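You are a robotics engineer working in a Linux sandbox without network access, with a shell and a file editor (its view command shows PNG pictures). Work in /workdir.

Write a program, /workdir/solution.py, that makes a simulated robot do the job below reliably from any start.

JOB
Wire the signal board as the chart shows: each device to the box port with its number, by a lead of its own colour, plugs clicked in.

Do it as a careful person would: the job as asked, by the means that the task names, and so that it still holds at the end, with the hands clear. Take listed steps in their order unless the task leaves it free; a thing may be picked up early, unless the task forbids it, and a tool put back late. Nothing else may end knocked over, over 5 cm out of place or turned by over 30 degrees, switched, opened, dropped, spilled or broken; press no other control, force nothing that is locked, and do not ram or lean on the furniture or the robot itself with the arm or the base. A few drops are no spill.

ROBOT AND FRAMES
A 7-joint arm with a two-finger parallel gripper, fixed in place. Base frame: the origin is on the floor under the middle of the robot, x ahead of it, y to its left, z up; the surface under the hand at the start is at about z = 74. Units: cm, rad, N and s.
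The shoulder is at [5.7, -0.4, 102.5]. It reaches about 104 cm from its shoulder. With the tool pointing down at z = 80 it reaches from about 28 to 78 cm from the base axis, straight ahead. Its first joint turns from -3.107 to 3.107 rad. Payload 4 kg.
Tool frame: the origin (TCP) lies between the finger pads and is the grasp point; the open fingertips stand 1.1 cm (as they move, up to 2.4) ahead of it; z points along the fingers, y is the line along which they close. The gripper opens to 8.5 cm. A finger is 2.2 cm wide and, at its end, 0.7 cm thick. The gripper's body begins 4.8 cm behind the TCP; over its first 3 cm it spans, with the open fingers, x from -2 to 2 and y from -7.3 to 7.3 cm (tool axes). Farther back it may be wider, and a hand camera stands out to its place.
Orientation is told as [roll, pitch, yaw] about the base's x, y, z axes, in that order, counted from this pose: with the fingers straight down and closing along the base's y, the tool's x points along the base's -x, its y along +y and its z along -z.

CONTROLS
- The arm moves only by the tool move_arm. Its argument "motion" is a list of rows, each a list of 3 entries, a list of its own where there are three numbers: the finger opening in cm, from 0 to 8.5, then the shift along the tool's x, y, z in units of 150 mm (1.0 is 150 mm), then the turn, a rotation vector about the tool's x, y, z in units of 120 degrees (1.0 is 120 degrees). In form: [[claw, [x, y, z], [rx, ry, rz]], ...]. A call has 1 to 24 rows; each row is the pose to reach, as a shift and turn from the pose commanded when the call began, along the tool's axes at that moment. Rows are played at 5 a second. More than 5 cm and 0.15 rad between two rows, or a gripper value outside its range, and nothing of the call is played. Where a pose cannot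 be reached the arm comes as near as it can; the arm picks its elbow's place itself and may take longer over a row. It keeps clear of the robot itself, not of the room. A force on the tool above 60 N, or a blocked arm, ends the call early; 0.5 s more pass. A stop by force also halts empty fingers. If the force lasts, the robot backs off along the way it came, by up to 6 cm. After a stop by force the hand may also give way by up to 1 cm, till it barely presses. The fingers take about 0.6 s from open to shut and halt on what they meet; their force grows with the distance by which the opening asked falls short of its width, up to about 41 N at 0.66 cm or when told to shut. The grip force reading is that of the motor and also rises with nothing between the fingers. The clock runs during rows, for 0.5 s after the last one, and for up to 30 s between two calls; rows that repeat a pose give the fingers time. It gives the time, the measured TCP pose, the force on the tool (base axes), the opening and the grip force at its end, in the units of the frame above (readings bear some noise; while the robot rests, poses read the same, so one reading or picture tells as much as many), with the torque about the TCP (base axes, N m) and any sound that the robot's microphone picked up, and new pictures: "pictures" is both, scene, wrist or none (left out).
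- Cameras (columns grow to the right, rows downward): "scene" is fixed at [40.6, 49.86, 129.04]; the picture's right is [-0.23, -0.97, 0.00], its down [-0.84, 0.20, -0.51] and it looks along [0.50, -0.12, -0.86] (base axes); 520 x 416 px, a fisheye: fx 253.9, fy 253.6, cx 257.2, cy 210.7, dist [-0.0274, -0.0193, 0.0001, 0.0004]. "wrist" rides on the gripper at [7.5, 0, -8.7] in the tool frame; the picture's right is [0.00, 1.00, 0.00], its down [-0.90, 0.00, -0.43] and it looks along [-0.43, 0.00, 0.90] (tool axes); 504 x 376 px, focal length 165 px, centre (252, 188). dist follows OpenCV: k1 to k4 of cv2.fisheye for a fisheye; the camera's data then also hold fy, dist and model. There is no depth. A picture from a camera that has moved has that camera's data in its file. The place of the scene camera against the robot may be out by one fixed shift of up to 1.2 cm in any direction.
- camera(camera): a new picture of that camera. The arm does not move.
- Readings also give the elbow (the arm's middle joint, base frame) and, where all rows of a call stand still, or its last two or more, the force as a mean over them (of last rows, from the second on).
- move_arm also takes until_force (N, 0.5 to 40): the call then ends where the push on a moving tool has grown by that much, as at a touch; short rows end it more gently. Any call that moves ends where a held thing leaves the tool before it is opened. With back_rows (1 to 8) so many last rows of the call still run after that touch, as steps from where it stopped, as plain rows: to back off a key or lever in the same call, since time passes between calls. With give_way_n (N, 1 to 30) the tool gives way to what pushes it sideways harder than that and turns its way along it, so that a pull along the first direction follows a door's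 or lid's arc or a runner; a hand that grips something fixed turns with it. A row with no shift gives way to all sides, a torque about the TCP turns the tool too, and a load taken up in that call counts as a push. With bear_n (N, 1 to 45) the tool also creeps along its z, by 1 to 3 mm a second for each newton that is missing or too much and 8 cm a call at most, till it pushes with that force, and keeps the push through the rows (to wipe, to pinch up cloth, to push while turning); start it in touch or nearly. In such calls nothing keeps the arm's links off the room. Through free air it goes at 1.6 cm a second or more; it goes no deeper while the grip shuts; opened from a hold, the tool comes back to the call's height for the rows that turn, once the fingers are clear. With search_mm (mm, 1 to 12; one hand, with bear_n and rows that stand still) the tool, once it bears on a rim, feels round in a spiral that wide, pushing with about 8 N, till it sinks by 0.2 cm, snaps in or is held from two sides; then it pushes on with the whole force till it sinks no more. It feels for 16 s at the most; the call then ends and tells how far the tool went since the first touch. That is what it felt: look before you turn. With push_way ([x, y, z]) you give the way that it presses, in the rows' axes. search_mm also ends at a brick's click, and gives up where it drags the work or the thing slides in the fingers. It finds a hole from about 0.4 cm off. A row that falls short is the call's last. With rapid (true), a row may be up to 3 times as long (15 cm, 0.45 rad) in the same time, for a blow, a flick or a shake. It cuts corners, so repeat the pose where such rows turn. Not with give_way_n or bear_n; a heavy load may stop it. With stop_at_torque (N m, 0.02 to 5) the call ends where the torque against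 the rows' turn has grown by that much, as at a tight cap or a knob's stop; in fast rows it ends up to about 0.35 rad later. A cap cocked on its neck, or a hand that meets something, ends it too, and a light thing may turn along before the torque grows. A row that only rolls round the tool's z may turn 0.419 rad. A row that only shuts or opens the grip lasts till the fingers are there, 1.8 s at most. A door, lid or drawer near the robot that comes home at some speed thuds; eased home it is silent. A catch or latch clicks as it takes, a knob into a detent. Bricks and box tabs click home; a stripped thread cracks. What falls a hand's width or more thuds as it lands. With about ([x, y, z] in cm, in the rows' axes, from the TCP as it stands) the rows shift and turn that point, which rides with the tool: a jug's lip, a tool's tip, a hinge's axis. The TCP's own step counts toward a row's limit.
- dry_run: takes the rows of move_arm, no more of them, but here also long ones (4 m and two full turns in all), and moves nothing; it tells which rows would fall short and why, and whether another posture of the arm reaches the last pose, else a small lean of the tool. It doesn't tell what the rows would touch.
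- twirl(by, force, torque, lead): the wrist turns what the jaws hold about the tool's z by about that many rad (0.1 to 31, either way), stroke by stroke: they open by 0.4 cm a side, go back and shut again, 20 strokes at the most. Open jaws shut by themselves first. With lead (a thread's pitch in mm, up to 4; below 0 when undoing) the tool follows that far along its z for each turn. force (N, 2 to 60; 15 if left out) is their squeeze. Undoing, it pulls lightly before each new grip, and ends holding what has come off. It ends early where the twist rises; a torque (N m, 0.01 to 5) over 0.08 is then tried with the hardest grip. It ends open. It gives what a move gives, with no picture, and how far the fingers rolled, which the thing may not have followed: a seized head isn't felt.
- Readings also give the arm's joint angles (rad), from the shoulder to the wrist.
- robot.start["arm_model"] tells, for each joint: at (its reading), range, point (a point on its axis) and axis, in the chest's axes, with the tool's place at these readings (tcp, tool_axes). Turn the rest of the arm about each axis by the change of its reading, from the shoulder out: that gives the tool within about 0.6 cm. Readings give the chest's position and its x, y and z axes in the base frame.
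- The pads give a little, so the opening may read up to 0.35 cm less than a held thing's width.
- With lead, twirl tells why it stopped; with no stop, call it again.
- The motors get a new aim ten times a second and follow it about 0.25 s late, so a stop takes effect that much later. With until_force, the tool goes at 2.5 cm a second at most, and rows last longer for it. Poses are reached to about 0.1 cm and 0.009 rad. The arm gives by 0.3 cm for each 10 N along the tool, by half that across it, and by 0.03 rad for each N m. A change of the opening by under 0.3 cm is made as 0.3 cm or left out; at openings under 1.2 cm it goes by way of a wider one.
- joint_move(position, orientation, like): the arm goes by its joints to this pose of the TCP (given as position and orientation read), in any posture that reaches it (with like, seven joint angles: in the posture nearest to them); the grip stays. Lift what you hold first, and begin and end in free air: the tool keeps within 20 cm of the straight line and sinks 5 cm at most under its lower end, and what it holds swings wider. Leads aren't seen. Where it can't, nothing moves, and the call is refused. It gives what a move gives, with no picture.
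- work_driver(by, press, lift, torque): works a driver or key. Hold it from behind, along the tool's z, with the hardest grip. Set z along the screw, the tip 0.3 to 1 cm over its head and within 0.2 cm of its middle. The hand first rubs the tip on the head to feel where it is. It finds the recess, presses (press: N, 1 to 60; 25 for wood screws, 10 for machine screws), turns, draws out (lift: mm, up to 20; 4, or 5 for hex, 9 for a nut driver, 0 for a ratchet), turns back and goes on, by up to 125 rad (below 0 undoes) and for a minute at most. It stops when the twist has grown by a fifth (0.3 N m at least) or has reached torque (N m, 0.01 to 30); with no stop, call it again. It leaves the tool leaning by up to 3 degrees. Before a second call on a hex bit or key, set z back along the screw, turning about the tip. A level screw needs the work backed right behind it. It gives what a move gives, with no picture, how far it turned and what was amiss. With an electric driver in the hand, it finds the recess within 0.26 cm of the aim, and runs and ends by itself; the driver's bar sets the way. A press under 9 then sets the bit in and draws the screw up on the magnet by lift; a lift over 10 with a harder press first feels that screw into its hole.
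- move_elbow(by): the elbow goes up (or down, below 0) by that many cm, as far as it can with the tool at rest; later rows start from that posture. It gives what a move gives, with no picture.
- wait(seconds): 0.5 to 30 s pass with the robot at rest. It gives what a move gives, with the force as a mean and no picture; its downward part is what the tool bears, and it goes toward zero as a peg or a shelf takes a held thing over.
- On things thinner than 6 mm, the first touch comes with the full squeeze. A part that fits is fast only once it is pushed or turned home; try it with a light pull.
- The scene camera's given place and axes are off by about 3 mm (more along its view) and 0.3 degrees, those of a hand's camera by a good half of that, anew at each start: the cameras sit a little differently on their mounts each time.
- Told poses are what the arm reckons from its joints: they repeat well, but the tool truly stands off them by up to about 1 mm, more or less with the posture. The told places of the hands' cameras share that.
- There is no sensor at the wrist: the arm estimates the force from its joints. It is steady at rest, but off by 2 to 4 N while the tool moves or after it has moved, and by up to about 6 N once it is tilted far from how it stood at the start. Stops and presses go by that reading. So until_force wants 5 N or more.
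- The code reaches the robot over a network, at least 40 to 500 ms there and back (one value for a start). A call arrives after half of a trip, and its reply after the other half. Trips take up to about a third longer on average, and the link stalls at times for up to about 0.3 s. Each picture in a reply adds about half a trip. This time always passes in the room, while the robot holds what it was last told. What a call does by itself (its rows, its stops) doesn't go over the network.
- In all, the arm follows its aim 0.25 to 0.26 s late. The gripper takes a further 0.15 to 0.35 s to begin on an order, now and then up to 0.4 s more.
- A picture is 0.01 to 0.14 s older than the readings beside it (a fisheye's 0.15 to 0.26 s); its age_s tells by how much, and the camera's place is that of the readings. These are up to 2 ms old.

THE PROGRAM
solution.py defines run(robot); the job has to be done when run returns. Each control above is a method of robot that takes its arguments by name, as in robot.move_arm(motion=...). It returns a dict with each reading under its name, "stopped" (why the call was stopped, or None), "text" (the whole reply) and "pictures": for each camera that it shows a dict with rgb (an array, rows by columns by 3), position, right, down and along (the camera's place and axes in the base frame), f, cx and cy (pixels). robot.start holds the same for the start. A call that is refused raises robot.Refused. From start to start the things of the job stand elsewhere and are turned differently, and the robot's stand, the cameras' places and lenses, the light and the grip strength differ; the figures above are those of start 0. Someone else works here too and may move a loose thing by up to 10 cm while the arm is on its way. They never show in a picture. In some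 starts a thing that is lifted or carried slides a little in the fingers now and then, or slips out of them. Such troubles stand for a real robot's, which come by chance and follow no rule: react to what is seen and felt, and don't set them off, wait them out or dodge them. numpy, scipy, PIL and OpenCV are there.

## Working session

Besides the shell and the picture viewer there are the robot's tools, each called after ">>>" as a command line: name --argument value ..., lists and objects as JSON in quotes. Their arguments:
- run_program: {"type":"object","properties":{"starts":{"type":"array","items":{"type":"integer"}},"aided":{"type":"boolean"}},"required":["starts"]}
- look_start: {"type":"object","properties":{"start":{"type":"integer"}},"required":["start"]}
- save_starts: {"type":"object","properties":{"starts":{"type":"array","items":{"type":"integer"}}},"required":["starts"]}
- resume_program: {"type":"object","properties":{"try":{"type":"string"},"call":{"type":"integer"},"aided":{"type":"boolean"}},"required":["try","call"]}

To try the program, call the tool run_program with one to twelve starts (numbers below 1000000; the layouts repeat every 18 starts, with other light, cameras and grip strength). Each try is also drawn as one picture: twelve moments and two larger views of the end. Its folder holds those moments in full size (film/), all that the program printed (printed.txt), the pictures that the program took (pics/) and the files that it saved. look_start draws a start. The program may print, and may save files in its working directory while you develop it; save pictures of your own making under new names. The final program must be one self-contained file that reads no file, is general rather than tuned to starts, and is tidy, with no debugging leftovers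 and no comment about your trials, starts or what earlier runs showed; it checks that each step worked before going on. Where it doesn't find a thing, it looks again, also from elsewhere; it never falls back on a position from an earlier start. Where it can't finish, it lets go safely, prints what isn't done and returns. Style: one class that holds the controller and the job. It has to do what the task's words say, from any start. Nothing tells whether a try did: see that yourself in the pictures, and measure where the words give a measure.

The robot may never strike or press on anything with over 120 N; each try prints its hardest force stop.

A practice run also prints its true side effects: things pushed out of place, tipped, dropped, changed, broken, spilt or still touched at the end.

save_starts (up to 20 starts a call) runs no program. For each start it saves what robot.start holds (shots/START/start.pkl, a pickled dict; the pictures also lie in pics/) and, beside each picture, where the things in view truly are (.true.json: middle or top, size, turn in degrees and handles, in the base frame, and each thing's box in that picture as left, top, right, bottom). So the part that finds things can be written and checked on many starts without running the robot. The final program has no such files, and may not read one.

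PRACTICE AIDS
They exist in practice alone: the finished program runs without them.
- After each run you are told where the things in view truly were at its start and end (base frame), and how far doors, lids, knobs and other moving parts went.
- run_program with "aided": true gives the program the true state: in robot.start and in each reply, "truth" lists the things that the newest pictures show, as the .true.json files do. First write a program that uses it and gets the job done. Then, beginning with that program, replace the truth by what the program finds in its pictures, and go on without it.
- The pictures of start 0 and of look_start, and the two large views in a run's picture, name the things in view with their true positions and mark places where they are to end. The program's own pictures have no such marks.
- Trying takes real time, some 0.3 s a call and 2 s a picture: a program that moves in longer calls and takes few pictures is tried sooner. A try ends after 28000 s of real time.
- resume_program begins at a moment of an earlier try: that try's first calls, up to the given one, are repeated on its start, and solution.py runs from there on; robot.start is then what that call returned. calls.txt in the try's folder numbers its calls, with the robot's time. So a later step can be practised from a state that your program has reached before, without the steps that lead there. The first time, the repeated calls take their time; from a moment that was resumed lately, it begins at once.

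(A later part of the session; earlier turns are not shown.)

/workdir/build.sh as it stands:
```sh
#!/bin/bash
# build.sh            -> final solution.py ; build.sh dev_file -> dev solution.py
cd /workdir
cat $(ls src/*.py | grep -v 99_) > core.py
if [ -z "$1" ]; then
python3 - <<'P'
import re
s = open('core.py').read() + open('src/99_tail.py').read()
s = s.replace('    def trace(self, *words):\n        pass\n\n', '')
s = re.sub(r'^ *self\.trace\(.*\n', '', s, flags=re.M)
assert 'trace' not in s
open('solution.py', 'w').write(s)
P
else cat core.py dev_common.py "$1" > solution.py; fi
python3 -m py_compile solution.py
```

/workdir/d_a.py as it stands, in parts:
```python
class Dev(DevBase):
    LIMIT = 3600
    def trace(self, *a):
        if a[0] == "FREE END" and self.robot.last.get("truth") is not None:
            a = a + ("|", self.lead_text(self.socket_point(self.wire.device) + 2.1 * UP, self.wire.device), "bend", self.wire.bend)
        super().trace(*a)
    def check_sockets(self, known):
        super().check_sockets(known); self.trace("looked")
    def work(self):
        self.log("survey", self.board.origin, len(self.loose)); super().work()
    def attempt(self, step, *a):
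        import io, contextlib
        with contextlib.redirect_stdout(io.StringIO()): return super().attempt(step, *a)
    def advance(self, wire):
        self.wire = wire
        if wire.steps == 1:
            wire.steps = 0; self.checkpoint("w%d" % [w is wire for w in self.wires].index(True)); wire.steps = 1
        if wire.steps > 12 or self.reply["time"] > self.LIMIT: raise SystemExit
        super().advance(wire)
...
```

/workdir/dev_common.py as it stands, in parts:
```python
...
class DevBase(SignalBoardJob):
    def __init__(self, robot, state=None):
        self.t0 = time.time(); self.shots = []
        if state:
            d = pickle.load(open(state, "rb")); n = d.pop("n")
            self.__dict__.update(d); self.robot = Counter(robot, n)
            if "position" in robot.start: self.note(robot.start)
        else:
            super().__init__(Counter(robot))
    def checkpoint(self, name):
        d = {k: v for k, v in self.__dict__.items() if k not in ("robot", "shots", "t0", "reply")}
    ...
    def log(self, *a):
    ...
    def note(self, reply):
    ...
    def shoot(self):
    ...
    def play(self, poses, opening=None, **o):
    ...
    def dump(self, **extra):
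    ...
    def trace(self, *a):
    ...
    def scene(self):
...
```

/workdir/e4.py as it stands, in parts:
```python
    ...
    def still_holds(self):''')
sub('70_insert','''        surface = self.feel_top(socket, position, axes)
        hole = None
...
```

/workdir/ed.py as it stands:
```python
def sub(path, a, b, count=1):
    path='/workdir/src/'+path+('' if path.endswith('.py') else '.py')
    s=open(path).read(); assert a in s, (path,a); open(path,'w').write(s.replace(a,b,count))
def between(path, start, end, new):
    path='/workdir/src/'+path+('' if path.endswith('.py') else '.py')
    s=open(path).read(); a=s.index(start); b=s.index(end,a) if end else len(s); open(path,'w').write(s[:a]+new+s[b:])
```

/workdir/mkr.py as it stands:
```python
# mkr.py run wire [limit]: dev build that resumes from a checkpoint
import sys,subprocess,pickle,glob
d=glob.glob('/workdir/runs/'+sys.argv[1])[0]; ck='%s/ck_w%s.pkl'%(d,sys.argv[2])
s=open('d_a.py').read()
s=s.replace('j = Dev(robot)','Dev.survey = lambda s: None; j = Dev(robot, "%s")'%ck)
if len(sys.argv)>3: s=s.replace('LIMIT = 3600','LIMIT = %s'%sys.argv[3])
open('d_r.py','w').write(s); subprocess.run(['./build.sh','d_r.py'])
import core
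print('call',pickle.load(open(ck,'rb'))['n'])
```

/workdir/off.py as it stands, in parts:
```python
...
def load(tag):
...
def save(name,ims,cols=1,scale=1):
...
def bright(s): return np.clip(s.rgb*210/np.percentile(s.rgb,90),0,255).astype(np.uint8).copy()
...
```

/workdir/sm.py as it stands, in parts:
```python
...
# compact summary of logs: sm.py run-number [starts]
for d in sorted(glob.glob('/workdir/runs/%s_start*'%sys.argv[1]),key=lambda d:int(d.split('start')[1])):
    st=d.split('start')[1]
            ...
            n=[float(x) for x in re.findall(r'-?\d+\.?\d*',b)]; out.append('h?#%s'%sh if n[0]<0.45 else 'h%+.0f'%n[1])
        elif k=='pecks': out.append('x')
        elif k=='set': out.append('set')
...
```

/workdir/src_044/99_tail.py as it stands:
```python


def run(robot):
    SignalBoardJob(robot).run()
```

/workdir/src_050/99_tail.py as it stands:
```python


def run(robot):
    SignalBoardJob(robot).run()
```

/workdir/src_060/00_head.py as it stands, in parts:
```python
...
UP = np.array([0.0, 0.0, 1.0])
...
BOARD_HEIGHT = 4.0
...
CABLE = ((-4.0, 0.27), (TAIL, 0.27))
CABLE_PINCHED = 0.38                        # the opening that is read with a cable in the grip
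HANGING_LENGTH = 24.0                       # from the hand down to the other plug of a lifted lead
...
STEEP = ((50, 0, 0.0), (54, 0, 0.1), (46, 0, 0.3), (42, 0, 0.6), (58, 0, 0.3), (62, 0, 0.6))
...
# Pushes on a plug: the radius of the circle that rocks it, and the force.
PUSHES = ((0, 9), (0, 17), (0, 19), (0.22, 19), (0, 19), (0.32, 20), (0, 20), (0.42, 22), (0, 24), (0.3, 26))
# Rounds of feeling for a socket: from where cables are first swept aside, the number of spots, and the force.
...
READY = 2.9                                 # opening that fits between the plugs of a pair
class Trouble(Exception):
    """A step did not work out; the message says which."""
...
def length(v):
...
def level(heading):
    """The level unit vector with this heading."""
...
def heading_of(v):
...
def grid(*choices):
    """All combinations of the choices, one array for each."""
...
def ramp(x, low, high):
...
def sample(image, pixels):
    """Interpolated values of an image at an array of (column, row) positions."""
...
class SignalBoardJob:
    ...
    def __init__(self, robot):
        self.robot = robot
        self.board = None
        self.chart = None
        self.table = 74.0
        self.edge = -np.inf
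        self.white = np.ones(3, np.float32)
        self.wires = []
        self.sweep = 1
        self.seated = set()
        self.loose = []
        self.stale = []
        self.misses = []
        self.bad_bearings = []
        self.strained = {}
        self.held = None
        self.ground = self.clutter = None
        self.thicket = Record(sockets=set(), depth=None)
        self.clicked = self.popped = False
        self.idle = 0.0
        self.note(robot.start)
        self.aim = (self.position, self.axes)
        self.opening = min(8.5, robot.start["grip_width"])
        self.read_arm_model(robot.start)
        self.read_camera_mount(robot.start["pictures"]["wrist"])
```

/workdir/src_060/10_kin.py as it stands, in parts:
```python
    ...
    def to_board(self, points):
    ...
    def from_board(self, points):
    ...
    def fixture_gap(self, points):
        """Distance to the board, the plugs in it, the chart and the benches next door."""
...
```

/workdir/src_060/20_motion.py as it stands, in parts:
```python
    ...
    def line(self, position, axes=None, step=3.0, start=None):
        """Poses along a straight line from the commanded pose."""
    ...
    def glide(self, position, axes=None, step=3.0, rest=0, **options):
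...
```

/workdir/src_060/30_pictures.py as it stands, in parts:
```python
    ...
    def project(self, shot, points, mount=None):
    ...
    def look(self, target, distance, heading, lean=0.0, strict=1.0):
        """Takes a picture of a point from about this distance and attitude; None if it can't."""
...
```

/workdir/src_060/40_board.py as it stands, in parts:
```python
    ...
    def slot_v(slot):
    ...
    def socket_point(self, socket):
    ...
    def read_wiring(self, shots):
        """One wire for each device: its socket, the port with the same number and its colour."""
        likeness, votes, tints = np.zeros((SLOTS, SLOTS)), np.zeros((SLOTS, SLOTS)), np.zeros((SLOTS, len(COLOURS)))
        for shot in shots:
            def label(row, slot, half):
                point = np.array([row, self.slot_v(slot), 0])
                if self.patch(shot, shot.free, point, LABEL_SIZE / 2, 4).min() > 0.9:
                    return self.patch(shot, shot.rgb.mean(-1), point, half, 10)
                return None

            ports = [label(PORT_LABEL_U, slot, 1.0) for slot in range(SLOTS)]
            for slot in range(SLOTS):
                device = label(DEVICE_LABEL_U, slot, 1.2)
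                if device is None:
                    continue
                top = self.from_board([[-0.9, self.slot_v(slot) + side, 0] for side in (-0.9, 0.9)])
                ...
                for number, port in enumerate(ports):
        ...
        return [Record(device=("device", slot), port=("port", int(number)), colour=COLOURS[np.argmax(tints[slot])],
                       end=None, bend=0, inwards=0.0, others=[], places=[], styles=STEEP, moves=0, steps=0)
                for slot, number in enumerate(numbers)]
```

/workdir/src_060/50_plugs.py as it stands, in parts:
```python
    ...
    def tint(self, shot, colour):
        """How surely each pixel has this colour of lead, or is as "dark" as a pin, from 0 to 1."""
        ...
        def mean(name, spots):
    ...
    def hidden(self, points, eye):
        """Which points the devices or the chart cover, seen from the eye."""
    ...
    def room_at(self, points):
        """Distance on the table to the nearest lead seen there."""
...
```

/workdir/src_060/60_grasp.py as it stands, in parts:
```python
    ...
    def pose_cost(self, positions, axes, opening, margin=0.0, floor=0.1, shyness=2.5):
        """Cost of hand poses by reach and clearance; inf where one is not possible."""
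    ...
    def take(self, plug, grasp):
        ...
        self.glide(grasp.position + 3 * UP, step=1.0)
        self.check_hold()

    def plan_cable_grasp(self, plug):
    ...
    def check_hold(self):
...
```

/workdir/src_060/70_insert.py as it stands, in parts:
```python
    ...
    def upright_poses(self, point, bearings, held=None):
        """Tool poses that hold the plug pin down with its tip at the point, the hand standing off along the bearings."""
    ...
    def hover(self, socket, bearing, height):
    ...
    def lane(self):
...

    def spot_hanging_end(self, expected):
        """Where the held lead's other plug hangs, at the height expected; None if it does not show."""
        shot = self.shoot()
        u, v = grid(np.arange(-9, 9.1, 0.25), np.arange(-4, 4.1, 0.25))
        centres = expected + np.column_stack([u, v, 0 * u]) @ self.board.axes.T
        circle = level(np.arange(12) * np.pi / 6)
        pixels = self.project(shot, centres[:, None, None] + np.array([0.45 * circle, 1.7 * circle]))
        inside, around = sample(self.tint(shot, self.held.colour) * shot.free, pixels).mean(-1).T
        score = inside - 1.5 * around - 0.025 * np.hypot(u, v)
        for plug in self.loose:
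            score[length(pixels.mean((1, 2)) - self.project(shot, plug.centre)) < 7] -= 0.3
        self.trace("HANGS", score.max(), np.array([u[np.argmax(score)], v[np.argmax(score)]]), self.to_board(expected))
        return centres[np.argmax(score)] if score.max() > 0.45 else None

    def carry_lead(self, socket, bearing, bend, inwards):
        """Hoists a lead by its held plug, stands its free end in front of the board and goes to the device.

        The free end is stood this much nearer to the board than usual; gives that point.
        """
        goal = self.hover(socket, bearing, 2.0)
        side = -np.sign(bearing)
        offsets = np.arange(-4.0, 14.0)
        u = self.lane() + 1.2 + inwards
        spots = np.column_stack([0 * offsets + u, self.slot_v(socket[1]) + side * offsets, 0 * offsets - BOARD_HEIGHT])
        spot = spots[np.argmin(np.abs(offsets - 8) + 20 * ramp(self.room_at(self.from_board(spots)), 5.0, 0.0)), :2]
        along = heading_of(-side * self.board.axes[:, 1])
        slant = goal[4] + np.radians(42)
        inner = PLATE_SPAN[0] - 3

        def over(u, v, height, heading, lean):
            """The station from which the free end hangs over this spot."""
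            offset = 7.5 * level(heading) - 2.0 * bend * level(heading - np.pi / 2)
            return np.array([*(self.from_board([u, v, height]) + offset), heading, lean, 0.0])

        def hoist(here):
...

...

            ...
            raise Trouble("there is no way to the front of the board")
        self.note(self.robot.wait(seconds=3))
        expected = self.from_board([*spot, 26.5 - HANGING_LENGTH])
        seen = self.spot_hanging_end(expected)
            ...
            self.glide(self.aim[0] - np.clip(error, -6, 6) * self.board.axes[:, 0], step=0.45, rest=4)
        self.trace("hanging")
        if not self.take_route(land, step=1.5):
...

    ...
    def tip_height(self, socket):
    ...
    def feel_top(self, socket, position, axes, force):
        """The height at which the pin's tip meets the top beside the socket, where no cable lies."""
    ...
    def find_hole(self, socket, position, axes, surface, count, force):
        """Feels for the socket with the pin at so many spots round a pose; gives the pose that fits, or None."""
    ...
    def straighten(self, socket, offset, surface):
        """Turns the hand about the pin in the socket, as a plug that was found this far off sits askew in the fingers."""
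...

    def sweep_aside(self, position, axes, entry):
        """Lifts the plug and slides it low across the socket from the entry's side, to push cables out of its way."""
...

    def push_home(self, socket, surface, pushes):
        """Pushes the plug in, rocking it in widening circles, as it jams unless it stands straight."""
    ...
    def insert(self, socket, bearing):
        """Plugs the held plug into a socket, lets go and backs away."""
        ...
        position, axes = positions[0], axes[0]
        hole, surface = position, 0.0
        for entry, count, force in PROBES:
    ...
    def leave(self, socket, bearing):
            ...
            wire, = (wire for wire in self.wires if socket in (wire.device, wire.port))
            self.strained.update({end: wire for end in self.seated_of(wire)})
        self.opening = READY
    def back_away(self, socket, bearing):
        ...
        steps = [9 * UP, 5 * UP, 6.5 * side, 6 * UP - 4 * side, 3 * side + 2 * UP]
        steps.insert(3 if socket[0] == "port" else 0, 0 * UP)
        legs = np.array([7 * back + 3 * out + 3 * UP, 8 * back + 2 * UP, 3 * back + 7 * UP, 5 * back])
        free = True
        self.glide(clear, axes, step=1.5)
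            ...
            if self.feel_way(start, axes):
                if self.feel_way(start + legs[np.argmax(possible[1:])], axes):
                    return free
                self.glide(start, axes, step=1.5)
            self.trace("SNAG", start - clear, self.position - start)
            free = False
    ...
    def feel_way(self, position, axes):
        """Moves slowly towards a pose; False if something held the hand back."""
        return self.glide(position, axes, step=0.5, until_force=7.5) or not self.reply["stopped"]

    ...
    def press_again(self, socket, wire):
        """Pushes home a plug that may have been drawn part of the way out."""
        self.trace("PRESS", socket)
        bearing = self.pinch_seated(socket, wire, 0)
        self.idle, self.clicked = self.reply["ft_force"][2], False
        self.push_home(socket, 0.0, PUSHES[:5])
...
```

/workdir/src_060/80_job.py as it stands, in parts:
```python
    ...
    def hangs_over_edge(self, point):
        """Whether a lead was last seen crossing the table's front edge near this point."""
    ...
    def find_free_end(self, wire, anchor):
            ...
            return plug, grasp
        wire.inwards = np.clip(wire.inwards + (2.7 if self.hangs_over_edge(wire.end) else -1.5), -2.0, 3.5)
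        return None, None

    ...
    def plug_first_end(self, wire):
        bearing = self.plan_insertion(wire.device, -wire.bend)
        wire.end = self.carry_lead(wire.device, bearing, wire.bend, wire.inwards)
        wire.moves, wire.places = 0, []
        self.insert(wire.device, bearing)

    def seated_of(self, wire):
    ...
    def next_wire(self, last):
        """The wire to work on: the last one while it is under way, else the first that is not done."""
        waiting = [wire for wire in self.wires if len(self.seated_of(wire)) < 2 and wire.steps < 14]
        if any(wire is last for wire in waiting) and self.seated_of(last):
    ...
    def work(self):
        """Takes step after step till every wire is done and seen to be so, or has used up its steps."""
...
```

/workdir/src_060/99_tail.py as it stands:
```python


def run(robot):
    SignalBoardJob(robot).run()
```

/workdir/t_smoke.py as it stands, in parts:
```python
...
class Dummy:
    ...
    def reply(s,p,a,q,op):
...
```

```bash
cd /workdir; cat > /tmp/e1.py <<'E'
import sys; sys.path.insert(0,'/workdir')
from ed import *
between('00_head','PUSHES = ','READY =','''PUSHES = ((0, 9), (0, 17), (0, 19), (0.22, 19), (0, 19), (0.32, 20), (0, 20), (0.42, 22))
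# Sides, counted from the hand's, from which a pin is slid to a socket that a cable may hover over.
ENTRIES = np.radians([90, -135, -90, 135, 180, 45, -45])
# How far beside its device a lead's free end is stood, at the first try and at later ones.
LANDINGS = (8, 11, 6, 13, 4)
''')
sub('00_head','CABLE_PINCHED = 0.38 ','CABLE_PINCHED = 0.47 ')
sub('00_head','        self.strained = {}\n','        self.strained = {}\n        self.pressed = []\n        self.exits = {}\n')
sub('40_board','inwards=0.0, others=[], places=[], styles=STEEP, moves=0, steps=0)','inwards=0.0, others=[], places=[], styles=STEEP, moves=0, landings=0, steps=0)')
between('70_insert','    def spot_hanging_end','    def carry_lead','''    def spot_hanging_end(self, expected):
        """How far from the expected place the held lead's other plug hangs, along u and v; None if it does not show.

        It shows as a round patch of colour with bare ground on most sides, as the cable leaves it on one only.
        """
        shot = self.shoot()
        eye = self.eye(shot)[0]
        offsets = np.column_stack(grid(*[np.arange(-11, 11.1, 0.25)] * 2))
        centres = expected + offsets @ self.board.axes[:, :2].T
        pixels = self.project(shot, centres[:, None, None] + np.multiply.outer([0.45, 1.7], level(np.arange(18) * np.pi / 9)))
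        inside, around = np.moveaxis(sample(self.tint(shot, self.held.colour) * shot.free, pixels), 1, 0)
        covered = np.maximum(around, 1 - sample(shot.free, pixels[:, 1]))
        beyond = np.min([np.roll(covered, k, 1)[:, :12].max(1) for k in range(18)], 0)
        score = (inside.mean(1) - 0.8 * around.mean(1) - 0.4 * beyond - 0.02 * length(offsets)
                 - 0.35 * self.hidden(centres + 0.3 * (centres - eye), eye))
        for plug in self.loose:
            score[length(pixels.mean((1, 2)) - self.project(shot, plug.centre)) < 7] -= 0.3
        self.trace("HANGS", score.max(), offsets[np.argmax(score)], self.to_board(expected))
        return offsets[np.argmax(score)] if score.max() > 0.45 else None

    def centre_hanging_end(self, expected):
        """Shifts the hand till the held lead's other plug hangs at the expected place."""
        self.note(self.robot.wait(seconds=3))
        error = self.spot_hanging_end(expected)
        if error is None:
            self.glide(self.aim[0] - 4 * self.board.axes[:, 0], step=0.45, rest=8)
            error = self.spot_hanging_end(expected)
        if error is None:
            error = np.array([-4.0, 0.0])
        error = np.clip(error * (np.abs(error) > [0.8, 2.5]), -8, 8)
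        if error.any():
            self.glide(self.aim[0] - self.board.axes[:, :2] @ error, step=0.45, rest=4)

''')
sub('70_insert','''    def carry_lead(self, socket, bearing, bend, inwards):
        """Hoists a lead by its held plug, stands its free end in front of the board and goes to the device.

        The free end is stood this much nearer to the board than usual; gives that point.
        """
        goal = self.hover(socket, bearing, 2.0)
''','''    def carry_lead(self, wire, bearing):
        """Hoists a lead by its held plug, stands its free end in front of the board and goes to the device.

        Gives the point where the free end was stood, which is another one at each try.
        """
        goal = self.hover(wire.device, bearing, 2.0)
''')
sub('70_insert','''        u = self.lane() + 1.2 + inwards
        spots = np.column_stack([0 * offsets + u, self.slot_v(socket[1]) + side * offsets, 0 * offsets - BOARD_HEIGHT])
        spot = spots[np.argmin(np.abs(offsets - 8) + 20 * ramp(self.room_at(self.from_board(spots)), 5.0, 0.0)), :2]
''','''        u = self.lane() + 1.2 + wire.inwards
        spots = np.column_stack([0 * offsets + u, self.slot_v(wire.device[1]) + side * offsets, 0 * offsets - BOARD_HEIGHT])
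        crowded = (6 if wire.landings else 20) * ramp(self.room_at(self.from_board(spots)), 5.0, 0.0)
        spot = spots[np.argmin(np.abs(offsets - LANDINGS[wire.landings % len(LANDINGS)]) + crowded), :2]
''')
sub('70_insert','2.0 * bend * level','2.0 * wire.bend * level')
between('70_insert','        self.note(self.robot.wait(seconds=3))\n        expected','        self.trace("hanging")','''        self.centre_hanging_end(self.from_board([*spot, 26.5 - HANGING_LENGTH]))
''')
between('70_insert','    def sweep_aside','    def push_home','''    def entries(self, socket, position, axes, bearing):
        """The shifts to the sides from which the pin has room to slide to its socket."""
        shifts = np.vstack([reach * level(bearing + ENTRIES) for reach in (3.4, 2.2)])
        room = self.fixture_gap(self.socket_point(socket) + shifts + 2.5 * UP) > 1.7
        return shifts[room & np.isfinite(self.pose_cost(position + shifts, np.array([axes] * len(shifts)), READY - 0.5))]

    def slide_in(self, socket, position, axes, surface, entry):
        """Slides the pin low to the socket from one side, which pushes cables out of its way; True if it sinks in."""
        low = position + (min(surface, 0.2) + 0.15) * UP
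        corners = [low + 7 * UP, low + entry + 7 * UP, low + entry + 1.4 * UP]
        self.play(sum((self.line(end, axes, 1.2, (start, axes)) for start, end in zip([self.aim[0]] + corners, corners)), []))
        self.glide(low + entry, step=0.3, until_force=7)
        if self.glide(low, step=0.3, rest=1, until_force=8):
            self.glide(low - 0.55 * UP, step=0.15, until_force=7)
        self.trace("SLID", entry @ self.board.axes, self.tip_height(socket) - surface)
        return self.tip_height(socket) < min(surface, 0.2) - 0.2

''')
between('70_insert','        hole, surface = position, 0.0','            self.check_hold()\n        else:','''        hole, felt = position, False
        for number, entry in enumerate([None, None, *self.entries(socket, position, axes, bearing)[:6]]):
            if number == 1 and felt:
                continue
            count, force = (21, 11) if number % 2 and not felt else (11, 6)
            surface = self.feel_top(socket, hole, axes, force)
            if surface < -0.35 - 0.025 * force:
                raise Trouble("the plug has turned in the fingers")
            sunk = entry is not None and self.slide_in(socket, hole, axes, surface, entry)
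            found = hole if sunk else self.find_hole(socket, hole, axes, surface, count, force)
            if found is not None:
                hole, felt = found, True
                self.straighten(socket, hole - position, surface)
                if self.push_home(socket, surface, PUSHES if entry is None else PUSHES[:5]):
                    break
''')
sub('70_insert','''            self.strained.update({end: wire for end in self.seated_of(wire)})''','''            self.strained.update({end: wire for end in self.seated_of(wire) if self.pressed.count(end) < 3})''')
sub('70_insert','''        steps.insert(3 if socket[0] == "port" else 0, 0 * UP)
''','''        steps.insert(3 if socket[0] == "port" else 0, 0 * UP)
        steps.sort(key=lambda step: length(step - self.exits.get(socket, np.inf)) > 2)
''')
sub('70_insert','''                if self.feel_way(start + legs[np.argmax(possible[1:])], axes):
                    return free''','''                if self.feel_way(start + legs[np.argmax(possible[1:])], axes):
                    if not free:
                        self.exits[socket] = start - clear
                    return free''')
sub('70_insert','''        return self.glide(position, axes, step=0.5, until_force=7.5) or not self.reply["stopped"]''','''        step = max(0.3, length(position - self.aim[0]) / 23.9)
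        return self.glide(position, axes, step, until_force=7.5) or not self.reply["stopped"]''')
sub('70_insert','''        self.trace("PRESS", socket)
''','''        self.trace("PRESS", socket)
        self.pressed.append(socket)
''')
sub('80_job','''        wire.inwards = np.clip(wire.inwards + (2.7 if self.hangs_over_edge(wire.end) else -1.5), -2.0, 3.5)
''','''        if self.hangs_over_edge(wire.end):
            wire.inwards = min(wire.inwards + 2.7, 3.5)
        else:
            wire.inwards = wire.inwards - 1.5 if wire.inwards > -1 else 1.5
''')
sub('80_job','''        wire.end = self.carry_lead(wire.device, bearing, wire.bend, wire.inwards)
        wire.moves, wire.places = 0, []
''','''        wire.end = self.carry_lead(wire, bearing)
        wire.moves, wire.places, wire.landings = 0, [], wire.landings + 1
        if wire.landings > 1:
            self.bad_bearings.append((wire.device, bearing))
''')
sub('80_job','wire.steps < 14]','wire.steps < 32]')
E
python3 /tmp/e1.py
python3 - <<'E'
s=open('/workdir/dev_common.py').read()
s=s.replace('''            if "position" in robot.start: self.note(robot.start)
''','''            if "position" in robot.start: self.note(robot.start)
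            self.__dict__.setdefault("pressed", []); self.__dict__.setdefault("exits", {})
            for w in self.wires: w.__dict__.setdefault("landings", 0)
''')
open('/workdir/dev_common.py','w').write(s)
s=open('/workdir/d_a.py').read().replace('wire.steps > 12','wire.steps > 20').replace('LIMIT = 3600','LIMIT = 3600')
open('/workdir/d_a.py','w').write(s)
s=open('/workdir/sm.py').read().replace("        elif k=='pecks'","        elif k=='SLID': out.append('slid'+b[b.index(']')+1:].split('#')[0].rstrip())\n        elif k=='SNAG': out.append('SNAG')\n        elif k=='PRESS': out.append('PRESS'+b[8]+b[b.index(',')+2])\n        elif k=='pecks'")
open('/workdir/sm.py','w').write(s)
E
python3 mkr.py 060_start61 8 3000; cat t_smoke.py | head -30
```

```text
call 908
# runs rare paths against a robot that only follows its rows
from off import *
class Dummy:
    class Refused(Exception): pass
    def __init__(s,j,shot): s.j=j; s.shot=shot; s.t=0; s.width=1.55; s.snap=False
    def reply(s,p,a,q,op):
        s.t+=1
        return dict(position=p,orientation=Rotation.from_matrix(a@TOLD_AXES).as_euler('xyz'),stopped=None,text='',time=s.t,ft_force=[0,0,0],grip_width=op if op>1 else s.width,grip_force=40,heard='snap' if s.snap else None,**{'joint angles':q})
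    def move_arm(s,motion,**o):
        j=s.j; p0,a0=j.aim; q=j.joints[None]; last=(np.zeros(3),np.zeros(3))
        assert len(motion)<=24
        for op,d,r in motion:
            d=np.array(d)*15; r=np.array(r)*np.radians(120)
            assert length(d-last[0])<=5.001 and length(turn_between(turn(last[1]),turn(r)))<=0.1501,(d,r,last); last=(d,r)
            p,a=p0+a0@d,a0@turn(r); q=j.approach_joints(q,p[None],a[None],4)[0]
        return s.reply(p,a,q[0],op)
    def same(s,**k): return s.reply(s.j.position,s.j.axes,s.j.joints,s.j.opening)
    wait=move_elbow=same
    def joint_move(s,position,orientation,like): return s.reply(np.array(position),Rotation.from_euler('xyz',orientation).as_matrix()@TOLD_AXES,like,s.j.opening)
    def camera(s,camera): return dict(s.same(),pictures=dict(wrist=dict(rgb=s.shot.rgb,f=s.shot.f,cx=252,cy=188)))
_,shots,D=load('036_start2')
j=from_ck('036_start2',3); j.thicket=Record(sockets=set(),depth=None); j.robot=Dummy(j,shots[30])
j.misses=[]; j.bad_bearings=[]; j.strained={}; j.popped=False
for w in j.wires: w.inwards=0.0; w.steps=0; w.places=[]
j.trace=lambda *a: print('   ',*[str(x)[:50] for x in a])
w=j.wires[3]
def T(name,f):
    t=time.time()
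    try: r=f()
    except Trouble as e: r='Trouble %s'%e
```

>>> resume_program --try "060_start61" --call 908 --aided true

```text
start 61: the program ran to its end; ended at 3188 s after 432 calls; force stops 0; side effects: none; picture: runs/069_start61/film.png
truly, at the start (base frame, cm): yellow lead middle [72.0, 33.5, 74.3]; yellow plug middle [70.3, 23.5, 74.8], turned 100.0 degrees; yellow plug middle [73.7, 23.5, 74.8], turned 161.0 degrees; blue lead middle [53.8, 34.4, 74.3]; blue plug middle [55.5, 24.5, 74.8], turned 66.0 degrees; blue plug middle [58.7, 25.7, 74.8], turned 171.0 degrees; yellow lead middle [82.5, 28.8, 74.3]; yellow plug middle [79.6, 19.1, 74.8], turned 103.0 degrees; yellow plug middle [83.0, 18.7, 74.8], turned 153.0 degrees; blue lead middle [64.4, 33.8, 74.3]; blue plug middle [63.4, 23.8, 74.8], turned 50.0 degrees; blue plug middle [66.8, 24.1, 74.8], turned 156.0 degrees; red lead middle [51.1, -3.6, 74.3]; red plug middle [49.1, 6.3, 74.8], turned -151.0 degrees; red plug middle [52.5, 6.4, 74.8], turned -25.0 degrees; blue lead middle [79.5, -30.3, 74.8]
truly, at the end (base frame, cm): yellow lead middle [65.3, -0.5, 82.4]; blue lead middle [52.1, 26.9, 74.9]; blue plug middle [62.3, 24.4, 75.0], turned -98.0 degrees; blue plug middle [56.0, 27.0, 75.2], turned -13.0 degrees; yellow lead middle [63.9, 10.2, 81.0]; blue lead middle [68.3, 3.2, 87.7]; red lead middle [67.1, -7.5, 85.5]; blue lead middle [67.3, -8.6, 83.6]; yellow lead middle [68.8, -10.9, 84.9]; blue lead middle [68.8, -16.7, 81.7]; yellow lead middle [69.5, -18.7, 85.0]
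```

```bash
cd /workdir; cut -c1-200 runs/069_start61/log.txt | grep -v measured | head -70
```

```text
[ 2225    0] survey [61.19 -3.04 78.03] 5
[ 2225    0] CHECKPOINT w8 call 908
[ 2225    1] insertion ('device', 1) -170.0 5.29 #-1
[ 2237    9] cable 0.6 4.0 0.0 0.8 -5.97 #2
[ 2249   16] closing #2
[ 2252   17] grip 0.32 29.6 [0.02 0.04 1.74] [-1.  0. -0.] 0.0 [109.81   0.06   0.11] #2
[ 2261   25] drawn [5.17 1.88 0.  ] #2
[ 2261   25] insertion ('device', 1) -170.0 5.29 #2
[ 2282   34] closing #4
[ 2284   35] grip 1.57 30.1 [-0.55 -0.03  1.94] [0.7  0.   0.72] 0.11 [-65.52  45.72   0.29] #4
[ 2285   37] insertion ('device', 1) -175.0 4.79 #4
[ 2295   47] HANGS 0.89 [-1.5  -0.25] [-10.7  20.6   2.5] #5
[ 2298   50] hanging #5
[ 2322   72] PECKS ('device', 1) 0.02 [-0.28] [0. 0.] 6 #5
[ 2340   87] PUSH False -0.44/6 -0.65/14 -0.70/17 -0.73/19 -0.73/18 -0.77/20 -0.78/21 -0.88/20 [ 0.06 -0.03] [ 0.05 -0.02] #5
[ 2357  106] SLID [3.39 0.3  0.  ] -0.27 #5
[ 2367  115] PUSH False -0.51/6 -0.68/14 -0.72/18 -0.80/16 -0.80/19 [0.25 0.03] [0. 0.] #5
[ 2385  135] SLID [-2.19 -2.6   0.  ] -0.02 #5
[ 2396  148] PECKS ('device', 1) -0.18 [-0.01, -0.02, -0.31] [0.25 0.  ] 6 #5
[ 2407  157] PUSH False -0.49/5 -0.69/15 -0.71/19 -0.71/18 -0.71/19 [0.2  0.04] [0.11 0.  ] #5
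[ 2425  176] SLID [-2.6   2.19  0.  ] -0.25 #5
[ 2435  185] PUSH False -0.49/6 -0.66/15 -0.73/19 -0.73/18 -0.73/19 [0.21 0.01] [0.13 0.01] #5
[ 2452  204] SLID [2.19 0.19 0.  ] -0.21 #5
[ 2462  214] PUSH False -0.48/5 -0.68/14 -0.73/18 -0.79/18 -0.79/19 [0.24 0.02] [0.13 0.01] #5
[ 2479  236] SLID [-1.41 -1.69  0.  ] -0.23 #5
[ 2490  245] PUSH False -0.49/6 -0.64/15 -0.67/19 -0.71/18 -0.71/18 [0.22 0.03] [0.13 0.01] #5
[ 2507  266] SLID [-1.69  1.41  0.  ] -0.25 #5
[ 2517  277] PUSH False -0.43/6 -0.62/14 -0.68/18 -0.70/19 -0.70/20 [ 0.18 -0.01] [0.13 0.01] #5
[ 2519  278] TROUBLE the plug did not click in #5
[ 2522  282] across #5
[ 2525  284] elbow [-0.15  0.69 -0.53  2.26  2.56  0.69  0.59] -> [ 0.1   0.63 -0.17  2.27  2.8   0.59  0.25] [0.04 0.   0.03] 2.4s
[ 2526  285] elbow [ 0.1   0.63 -0.17  2.27  2.8   0.59  0.25] -> [ 0.1   0.63 -0.17  2.27  2.8   0.59  0.25] [0. 0. 0.] 1.3s
[ 2526  285] across #5
[ 2527  286] elbow [ 0.1   0.63 -0.17  2.27  2.8   0.59  0.25] -> [ 0.1   0.63 -0.17  2.27  2.8   0.59  0.25] [0. 0. 0.] 1.3s
[ 2529  287] elbow [ 0.1   0.63 -0.17  2.27  2.8   0.59  0.25] -> [ 0.1   0.63 -0.17  2.27  2.8   0.59  0.25] [0. 0. 0.] 1.4s
[ 2529  287] across #5
[ 2547  305] set down [ 0.1 36.  -3.2] 80.0 0.0 5.49 #5
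[ 2547  305] insertion ('device', 1) 145.0 6.75 #5
[ 2549  306] elbow [ 0.5   0.98  0.58  1.63  1.56 -1.18 -0.81] -> [ 0.25  0.92  0.16  1.61  1.78 -0.89 -0.84] [ 0.09 -0.05  0.  ] 2.5s
[ 2569  313] swing True 12.4s
[ 2591  326] closing #10
[ 2593  328] grip 1.57 30.0 [-0.38  0.04  1.82] [ 0.74 -0.    0.67] 3.59 [81.62 37.41 -0.11] #10
[ 2595  329] insertion ('device', 1) -150.0 6.36 #10
[ 2610  343] HANGS 0.87 [ 3.25 -3.  ] [-10.7  23.6   2.5] #11
[ 2614  346] hanging #11
[ 2639  374] PECKS ('device', 1) 0.02 [-0.01, 0.01, -0.24] [0.25 0.  ] 6 #11
[ 2657  395] PUSH False -0.29/7 -0.45/16 -0.50/19 -0.71/17 -0.71/19 -0.75/18 -0.74/21 -0.73/21 [0.22 0.12] [0.15 0.08] #11
[ 2675  422] SLID [2.94 1.7  0.  ] -0.19 #11
[ 2680  428] PECKS ('device', 1) -0.02 [-0.33] [0. 0.] 6 #11
[ 2691  444] PUSH False -0.49/6 -0.61/16 -0.64/18 -0.75/18 -0.74/18 [0.24 0.12] [0.16 0.1 ] #11
[ 2712  473] SLID [-3.28  0.88  0.  ] -0.25 #11
[ 2723  483] PUSH False -0.37/8 -0.49/16 -0.52/18 -0.53/18 -0.52/20 [0.21 0.08] [0.11 0.06] #11
[ 2739  507] SLID [-1.1   1.91  0.  ] -0.26 #11
[ 2750  520] PUSH False -0.34/8 -0.44/17 -0.45/18 -0.48/18 -0.49/19 [0.23 0.16] [0.11 0.06] #11
[ 2770  556] SLID [-2.13  0.57  0.  ] -0.23 #11
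[ 2781  567] PUSH False -0.34/8 -0.46/15 -0.53/19 -0.57/17 -0.56/19 [0.17 0.07] [0.11 0.06] #11
[ 2782  569] TROUBLE the plug did not click in #11
[ 2786  573] across #11
[ 2807  594] set down [ 3.1 27.  -3.2] -40.0 0.0 4.55 #11
[ 2807  595] insertion ('device', 1) 145.0 6.75 #11
[ 2814  599] elbow [-0.42  0.56 -0.89  1.78  0.58  0.92 -0.54] -> [-0.05  0.42 -0.32  1.8   0.19  0.81 -0.19] [0.01 0.04 0.01] 3.6s
[ 2835  611] closing #16
[ 2837  612] grip 1.57 29.8 [-0.4   0.    1.75] [ 0.64 -0.    0.77] 0.42 [-37.39  54.77  -0.17] #16
[ 2839  613] insertion ('device', 1) 150.0 8.59 #16
[ 2852  626] HANGS 0.85 [-4.    4.75] [-10.7   6.6   2.5] #17
[ 2857  629] hanging #17
[ 2904  694] PECKS ('device', 1) 0.03 [0.0, -0.01, -0.05, -0.01, -0.01, -0.02, -0.01, 0.01, -0.4] [0.5 0. ] 6 #17
[ 2922  726] PUSH False -0.45/7 -0.64/15 -0.66/19 -0.68/19 -0.67/20 -0.70/19 -0.70/20 -0.73/22 [ 0.19 -0.17] [ 0.14 -0.12] #17
[ 2941  751] SLID [ 2.94 -1.7   0.  ] -0.24 #17
[ 2952  766] PUSH False -0.46/6 -0.64/15 -0.67/18 -0.70/20 -0.70/20 [ 0.24 -0.15] [ 0.22 -0.13] #17
```

```bash
cd /workdir; ls runs/069_start61/film; ls runs/069_start61/pics | head -5; tail -n 12 runs/069_start61/log.txt | cut -c1-200; grep -n " 23[23][0-9]\.\| 234[0-9]\." runs/069_start61/calls.txt | cut -c1-150
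```

```text
00_0s.png
01_89s.png
02_149s.png
03_306s.png
04_585s.png
05_808s.png
06_1107s.png
07_1370s.png
08_1879s.png
09_2575s.png
10_2857s.png
11_3188s.png
1009_wrist.json
1009_wrist.png
1126_wrist.json
1126_wrist.png
1130_wrist.json
[ 3008  840] PUSH False -0.45/6 -0.61/15 -0.64/19 -0.68/19 -0.68/22 [ 0.21 -0.19] [ 0.22 -0.13] #17
[ 3025  860] SLID [2.12 0.57 0.  ] 0.12 #17
[ 3065  917] pecks -0.05 [0.28, 0.34, 0.05, 0.06, 0.07, 0.03, 0.03, 0.03, 0.06, 0.05, 0.08] 6 #17
[ 3084  941] SLID [ 1.91 -1.1   0.  ] -0.1 #17
[ 3124 1002] pecks -0.03 [0.04, 0.05, 0.09, 0.08, 0.08, 0.03, 0.11, 0.11, 0.05, 0.02, 0.08] 6 #17
[ 3139 1022] SLID [-2.12 -0.57  0.  ] 0.24 #17
[ 3154 1047] PECKS ('device', 1) -0.06 [-0.04, -0.05, -0.05, -0.25] [-0.12 -0.21] 6 #17
[ 3165 1065] PUSH False -0.31/7 -0.56/15 -0.62/19 -0.65/19 -0.65/21 [ 0.31 -0.09] [ 0.37 -0.1 ] #17
[ 3166 1068] TROUBLE the plug did not click in #17
[ 3170 1075] across #17
[ 3188 1095] set down [-5.9 30.  -3.2] 80.0 0.0 3.4 #17
[ 3188 1095] STOPPED
947:947 2322.2 s move_arm
948:948 2323.9 s move_arm
949:949 2325.7 s move_arm
950:950 2327.2 s move_arm
951:951 2330.6 s move_arm
952:952 2331.9 s move_arm
953:953 2335.2 s move_arm
954:954 2336.5 s move_arm
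955:955 2339.8 s move_arm
956:956 2341.3 s move_arm
957:957 2343.2 s move_arm
958:958 2346.4 s move_arm
```

View /workdir/runs/069_start61/film.png

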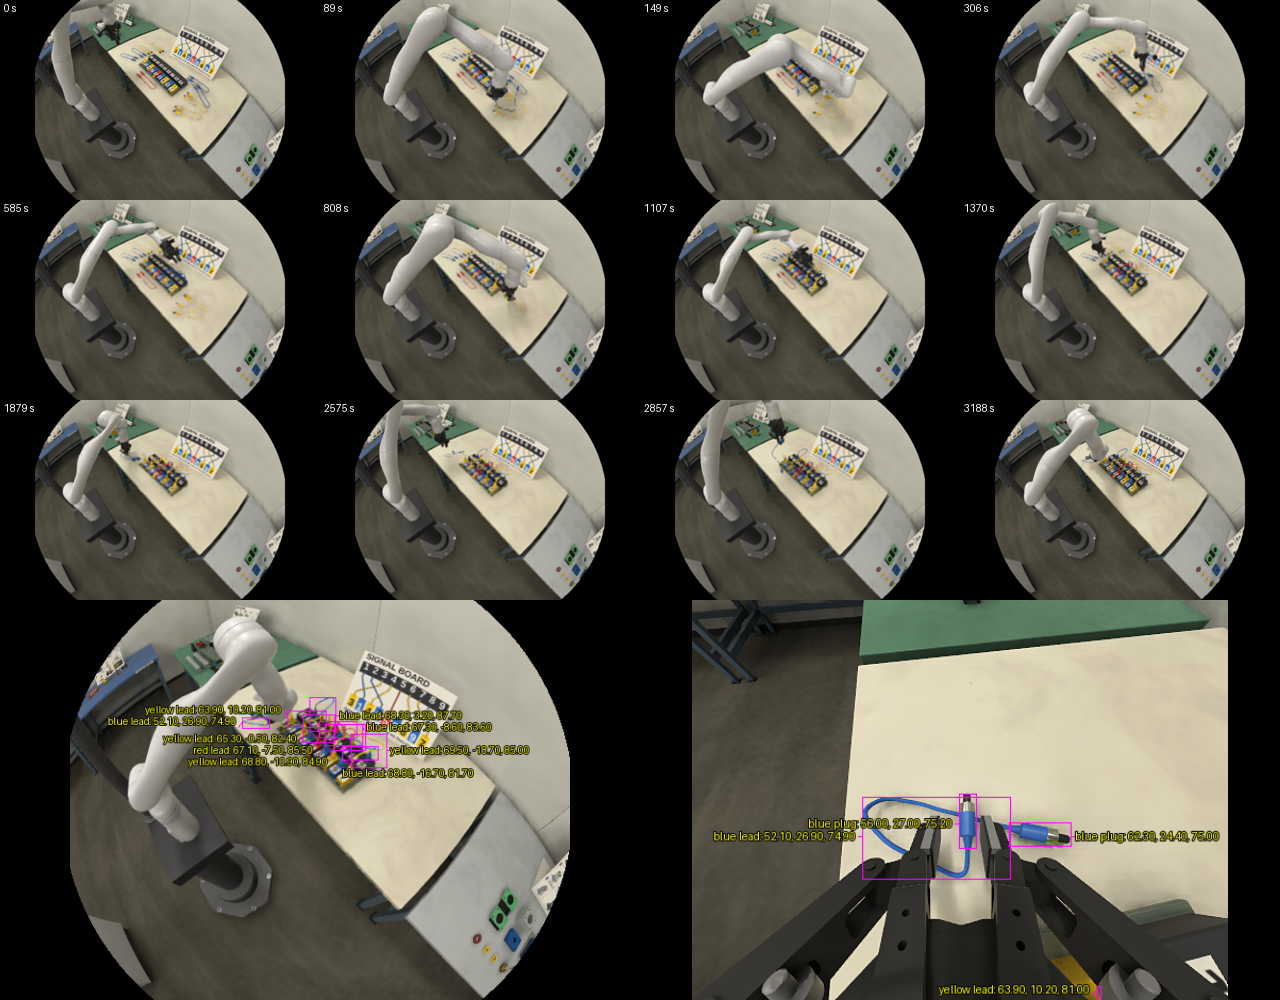

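```bash
cd /workdir; cat > d_r.py <<'E'
class Dev(DevBase): pass
def run(robot):
    j = Dev(robot, "/workdir/runs/060_start61/ck_w8.pkl")
    try:
        S = j.socket_point(("device", 1))
        h0 = heading_of(j.board.axes[:, 0])
        for d, h, l in ((12, 0, 0.1), (12, 0, 0.8), (12, -1.2, 0.6), (12, 1.0, 0.5)):
            s = j.look(S, d, h0 + h, l)
        r = j.scene()
        for t in r["truth"]:
            if "lead" in t["name"]: j.log(t["name"], *[j.to_board(np.array(c)) for c in t["corners"]])
        j.log(j.to_board(S))
    except Exception:
        j.log(traceback.format_exc()[-900:])
    j.dump()
E
./build.sh d_r.py; cat t_sock.py; cat off.py | head -40
```

```text
from off import *
# t_sock.py tag:row:slot:lo:hi ...
ims=[]
for a in sys.argv[1:]:
    tag,row,slot,lo,hi=a.split(':'); j,shots,D=load(tag); P=j.socket_point((row,int(slot))); c=[]
    for k in range(int(lo),min(int(hi)+1,len(shots))):
        s=shots[k]; px=j.project(s,P); e=j.eye(s)[0]-P
        if 25<px[0]<480 and 20<px[1]<350 and sample(s.free,px[None])[0]>0.5: c.append((length(e)/max(e[2]/length(e),0.1),k))
    for _,k in sorted(sorted(c)[:3],key=lambda x:x[1]):
        s=shots[k]; im=j.patch(s,bright(s),j.socket_local((row,int(slot))),9,16).copy()
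        cv2.circle(im,(144,144),17,(255,0,255),1); cv2.putText(im,'%s %s%s #%d'%(tag[-2:],row[0],slot,k),(4,16),0,0.55,(255,0,255),2); ims.append(im)
save('s',ims,4,1)
# offline helpers
import pickle,glob,sys,numpy as np,cv2,time
from core import *
np.set_printoptions(precision=2,suppress=True,linewidth=200)
class FakeRobot:
    class Refused(Exception): pass
def load(tag):
    d=sorted(glob.glob('runs/*'+tag))[-1]
    st=int(d.split('start')[-1])
    D=pickle.load(open(d+'/dump.pkl','rb'))
    r=FakeRobot(); r.start=pickle.load(open('shots/%d/start.pkl'%(st%18),'rb'))
    j=SignalBoardJob(r); j.mount=D['mount']; j.board=D['board']; j.chart=D['chart']
    for k in ('table','white','edge'):
        if k in D: setattr(j,k,D[k])
    shots=[]
    for s in D['shots']:
        s.rgb=s.rgb.astype(np.float32); s.tints={}
        if not hasattr(s,'free'):
            rows,columns=np.indices(s.rgb.shape[:2])
            s.free=(rows<s.centre[1]+4.5+0.6*np.maximum(np.abs(columns-s.centre[0])-50,0)).astype(np.float32)
        shots.append(s)
    return j,shots,D
def save(name,ims,cols=1,scale=1):
    ims=[np.clip(i,0,255).astype(np.uint8) for i in ims]
    ims=[np.dstack([i]*3) if i.ndim==2 else i for i in ims]
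    H=max(i.shape[0] for i in ims);W=max(i.shape[1] for i in ims)
    ims=[cv2.copyMakeBorder(i,0,H-i.shape[0]+2,0,W-i.shape[1]+2,cv2.BORDER_CONSTANT) for i in ims]
    while len(ims)%cols: ims.append(ims[0]*0)
    im=np.vstack([np.hstack(ims[i:i+cols]) for i in range(0,len(ims),cols)])
    if scale!=1: im=cv2.resize(im,None,fx=scale,fy=scale,interpolation=cv2.INTER_CUBIC if scale>1 else cv2.INTER_AREA)
    cv2.imwrite('v/'+name+'.png',im[...,::-1])
def draw_plug(j,s,im,p,col=(255,0,255),k=1):
    f=axes_from(p.way,np.cross(p.way,p.centre-j.eye(s)[0])); c=np.array([level(a) for a in np.arange(16)*np.pi/8])@f.T
    for part in (BARREL,PIN):
        r=(j.project(s,np.concatenate([p.centre+a*p.way+b*c for a,b in part]))+.5)*k-.5
        cv2.polylines(im,[(cv2.convexHull(r.astype(np.float32))*16).astype(np.int32)],True,col,1,cv2.LINE_AA,4)
def bright(s): return np.clip(s.rgb*210/np.percentile(s.rgb,90),0,255).astype(np.uint8).copy()
def from_ck(tag,w):
    d=sorted(glob.glob('runs/*'+tag))[-1]
    j=SignalBoardJob.__new__(SignalBoardJob); j.__dict__.update(pickle.load(open(d+'/ck_w%d.pkl'%w,'rb'))); j.trace=lambda *a:print(*a); return j
```

>>> resume_program --try "060_start61" --call 908 --aided true

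```text
start 61: the program ran to its end; ended at 2248 s after 9 calls; force stops 0; side effects: none; picture: runs/070_start61/film.png
truly, at the start (base frame, cm): yellow lead middle [72.0, 33.5, 74.3]; yellow plug middle [70.3, 23.5, 74.8], turned 100.0 degrees; yellow plug middle [73.7, 23.5, 74.8], turned 161.0 degrees; blue lead middle [53.8, 34.4, 74.3]; blue plug middle [55.5, 24.5, 74.8], turned 66.0 degrees; blue plug middle [58.7, 25.7, 74.8], turned 171.0 degrees; yellow lead middle [82.5, 28.8, 74.3]; yellow plug middle [79.6, 19.1, 74.8], turned 103.0 degrees; yellow plug middle [83.0, 18.7, 74.8], turned 153.0 degrees; blue lead middle [64.4, 33.8, 74.3]; blue plug middle [63.4, 23.8, 74.8], turned 50.0 degrees; blue plug middle [66.8, 24.1, 74.8], turned 156.0 degrees; red lead middle [51.1, -3.6, 74.3]; red plug middle [49.1, 6.3, 74.8], turned -151.0 degrees; red plug middle [52.5, 6.4, 74.8], turned -25.0 degrees; blue lead middle [79.5, -30.3, 74.8]
truly, at the end (base frame, cm): yellow lead middle [64.8, 0.4, 83.3]; yellow plug middle [70.3, 1.1, 79.6], turned 16.0 degrees; yellow plug middle [61.2, 5.4, 79.6], turned -158.0 degrees; blue lead middle [52.2, 33.8, 74.3]; blue plug middle [54.9, 24.2, 74.8], turned -159.0 degrees; blue plug middle [56.5, 24.8, 74.8], turned 153.0 degrees; yellow lead middle [64.3, 9.6, 81.2]; yellow plug middle [61.1, 13.8, 79.6], turned -119.0 degrees; yellow plug middle [70.3, 5.3, 79.6], turned 146.0 degrees; blue lead middle [68.5, 3.1, 87.7]; blue plug middle [70.3, 9.5, 79.6], turned 99.0 degrees; blue plug middle [61.2, 1.2, 79.6], turned -148.0 degrees; red lead middle [67.1, -7.5, 85.5]; red plug middle [70.3, -3.0, 79.6], turned 107.0 degrees; red plug middle [61.3, -3.1, 79.6], turned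 166.0 degrees; blue lead middle [67.3, -8.6, 83.6]
```

```bash
cd /workdir; cat runs/070_start61/log.txt | cut -c1-250; python3 - <<'E'
from off import *
j,shots,D=load('070_start61')
ims=[]
for s in shots:
    im=bright(s); px=j.project(s,j.socket_point(('device',1))); cv2.circle(im,tuple(int(x) for x in px),14,(255,0,255),1)
    x,y=[int(v) for v in px]; ims.append(im[max(0,y-110):y+70,max(0,x-110):x+110])
save('s',ims,2,2.2)
E
```

```text
[ 2246   12] yellow lead [6.91 0.84 5.67] [9.11 4.14 4.07] [0.01 8.54 4.07] [-0.19  1.24  2.97]
[ 2246   12] blue lead [-7.19 29.64 -3.33] [-5.49 30.24 -3.33] [-10.39  42.94  -3.83] [-12.39  41.54  -3.83]
[ 2246   12] yellow lead [9.21 7.64 3.77] [10.41  7.74  5.37] [-0.59 19.44  4.57] [-1.09 17.34  2.47]
[ 2246   12] blue lead [ 8.91  2.64 13.17] [11.11  5.04 13.27] [ 9.21 12.54  4.07] [0.11 4.24 4.07]
[ 2246   12] red lead [ 6.11 -9.96  8.37] [ 8.01 -9.96  8.67] [ 9.11 -0.06  4.07] [ 0.21 -0.26  4.07]
[ 2246   12] blue lead [  9.01 -12.36   4.17] [ 9.71 -2.36  5.77] [ 8.21 -0.76  5.27] [ 0.21 -4.16  4.07]
[ 2246   12] [-0.  12.6  0. ]
```

View /workdir/v/s.png

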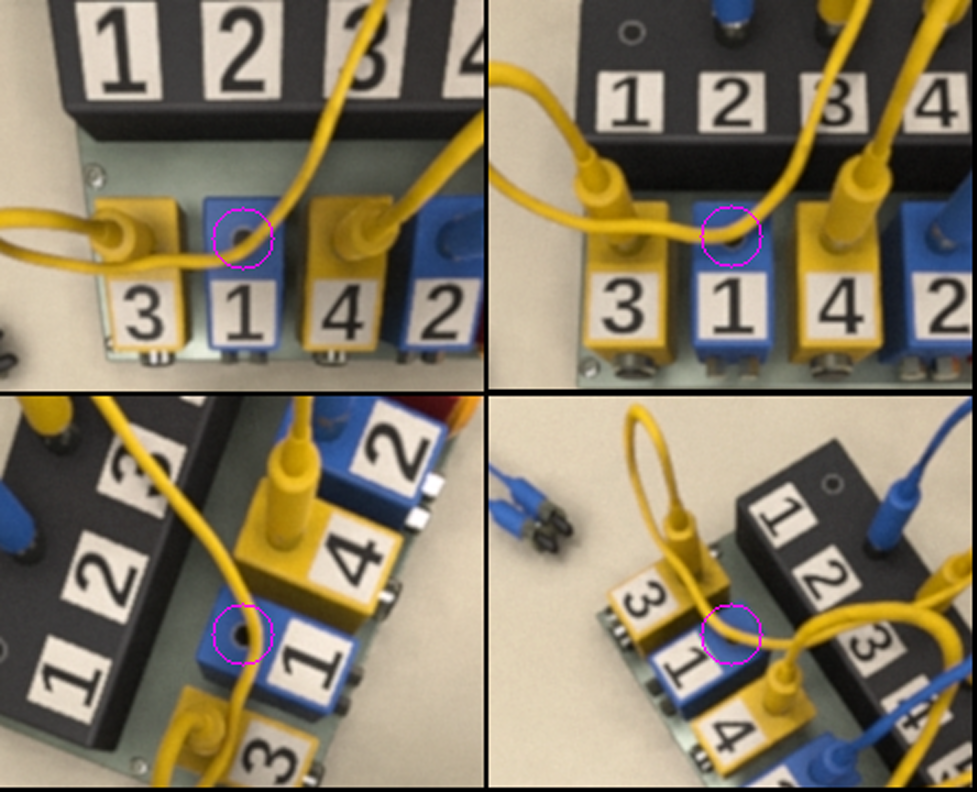

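```bash
cd /workdir; cat > d_s.py <<'E'
class Dev(DevBase):
    def pic(self, socket, hole, axes):
        self.glide(hole + 1.5 * UP, axes, step=1.0, rest=1); self.shoot()
    def star(self, socket, low, axes, reach, dirs):
        self.glide(low, axes, step=0.4)
        out = []
        for d in dirs:
            shift = self.board.axes @ level(np.radians(d))
            r = reach
            while r > 1 and not (self.fixture_gap(self.socket_point(socket) + r * shift + 2.5 * UP) > 1.1 and np.isfinite(self.pose_cost((low + r * shift)[None], axes[None], READY - 0.5)[0])): r -= 0.3
            ok = self.glide(low + r * shift, axes, step=0.5, rest=1, until_force=8)
            f = np.array(self.reply["ft_force"]) @ self.board.axes
            out.append("%d:%.1f(%.0f %.0f %.0f)%s" % (d, r, *f, "" if ok else "!"))
            self.glide(low, axes, step=0.6)
        self.log("star", *out)
    def insert(self, socket, bearing):
        self.idle, self.clicked = self.reply["ft_force"][2], False
        positions, axes = self.upright_poses(self.socket_point(socket), np.array([bearing]))
        position, axes = positions[0], axes[0]
        self.shoot()
        surface = self.feel_top(socket, position, axes, 6)
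        hole = self.find_hole(socket, position, axes, surface, 11, 6)
        self.push_home(socket, surface, PUSHES[:3])
        for reach, dirs in ((2.0, [225]), (3.0, [225]), (3.0, [45]), (3.0, [0, 60, 120, 180, 240, 300]), (4.5, [0, 60, 120, 180, 240, 300])):
            self.star(socket, hole + (surface + 0.08) * UP, axes, reach, dirs)
            self.shoot()
            self.glide(hole + (surface - 0.4) * UP, step=0.15, until_force=7)
            if self.push_home(socket, surface, PUSHES[:4]): break
        raise SystemExit
def run(robot):
    j = Dev(robot, "/workdir/runs/060_start61/ck_w8.pkl")
    try:
        j.work()
    except SystemExit: pass
    except Exception:
        j.log(traceback.format_exc()[-900:])
    j.dump()
E
./build.sh d_s.py
```

```text
(no output)
```

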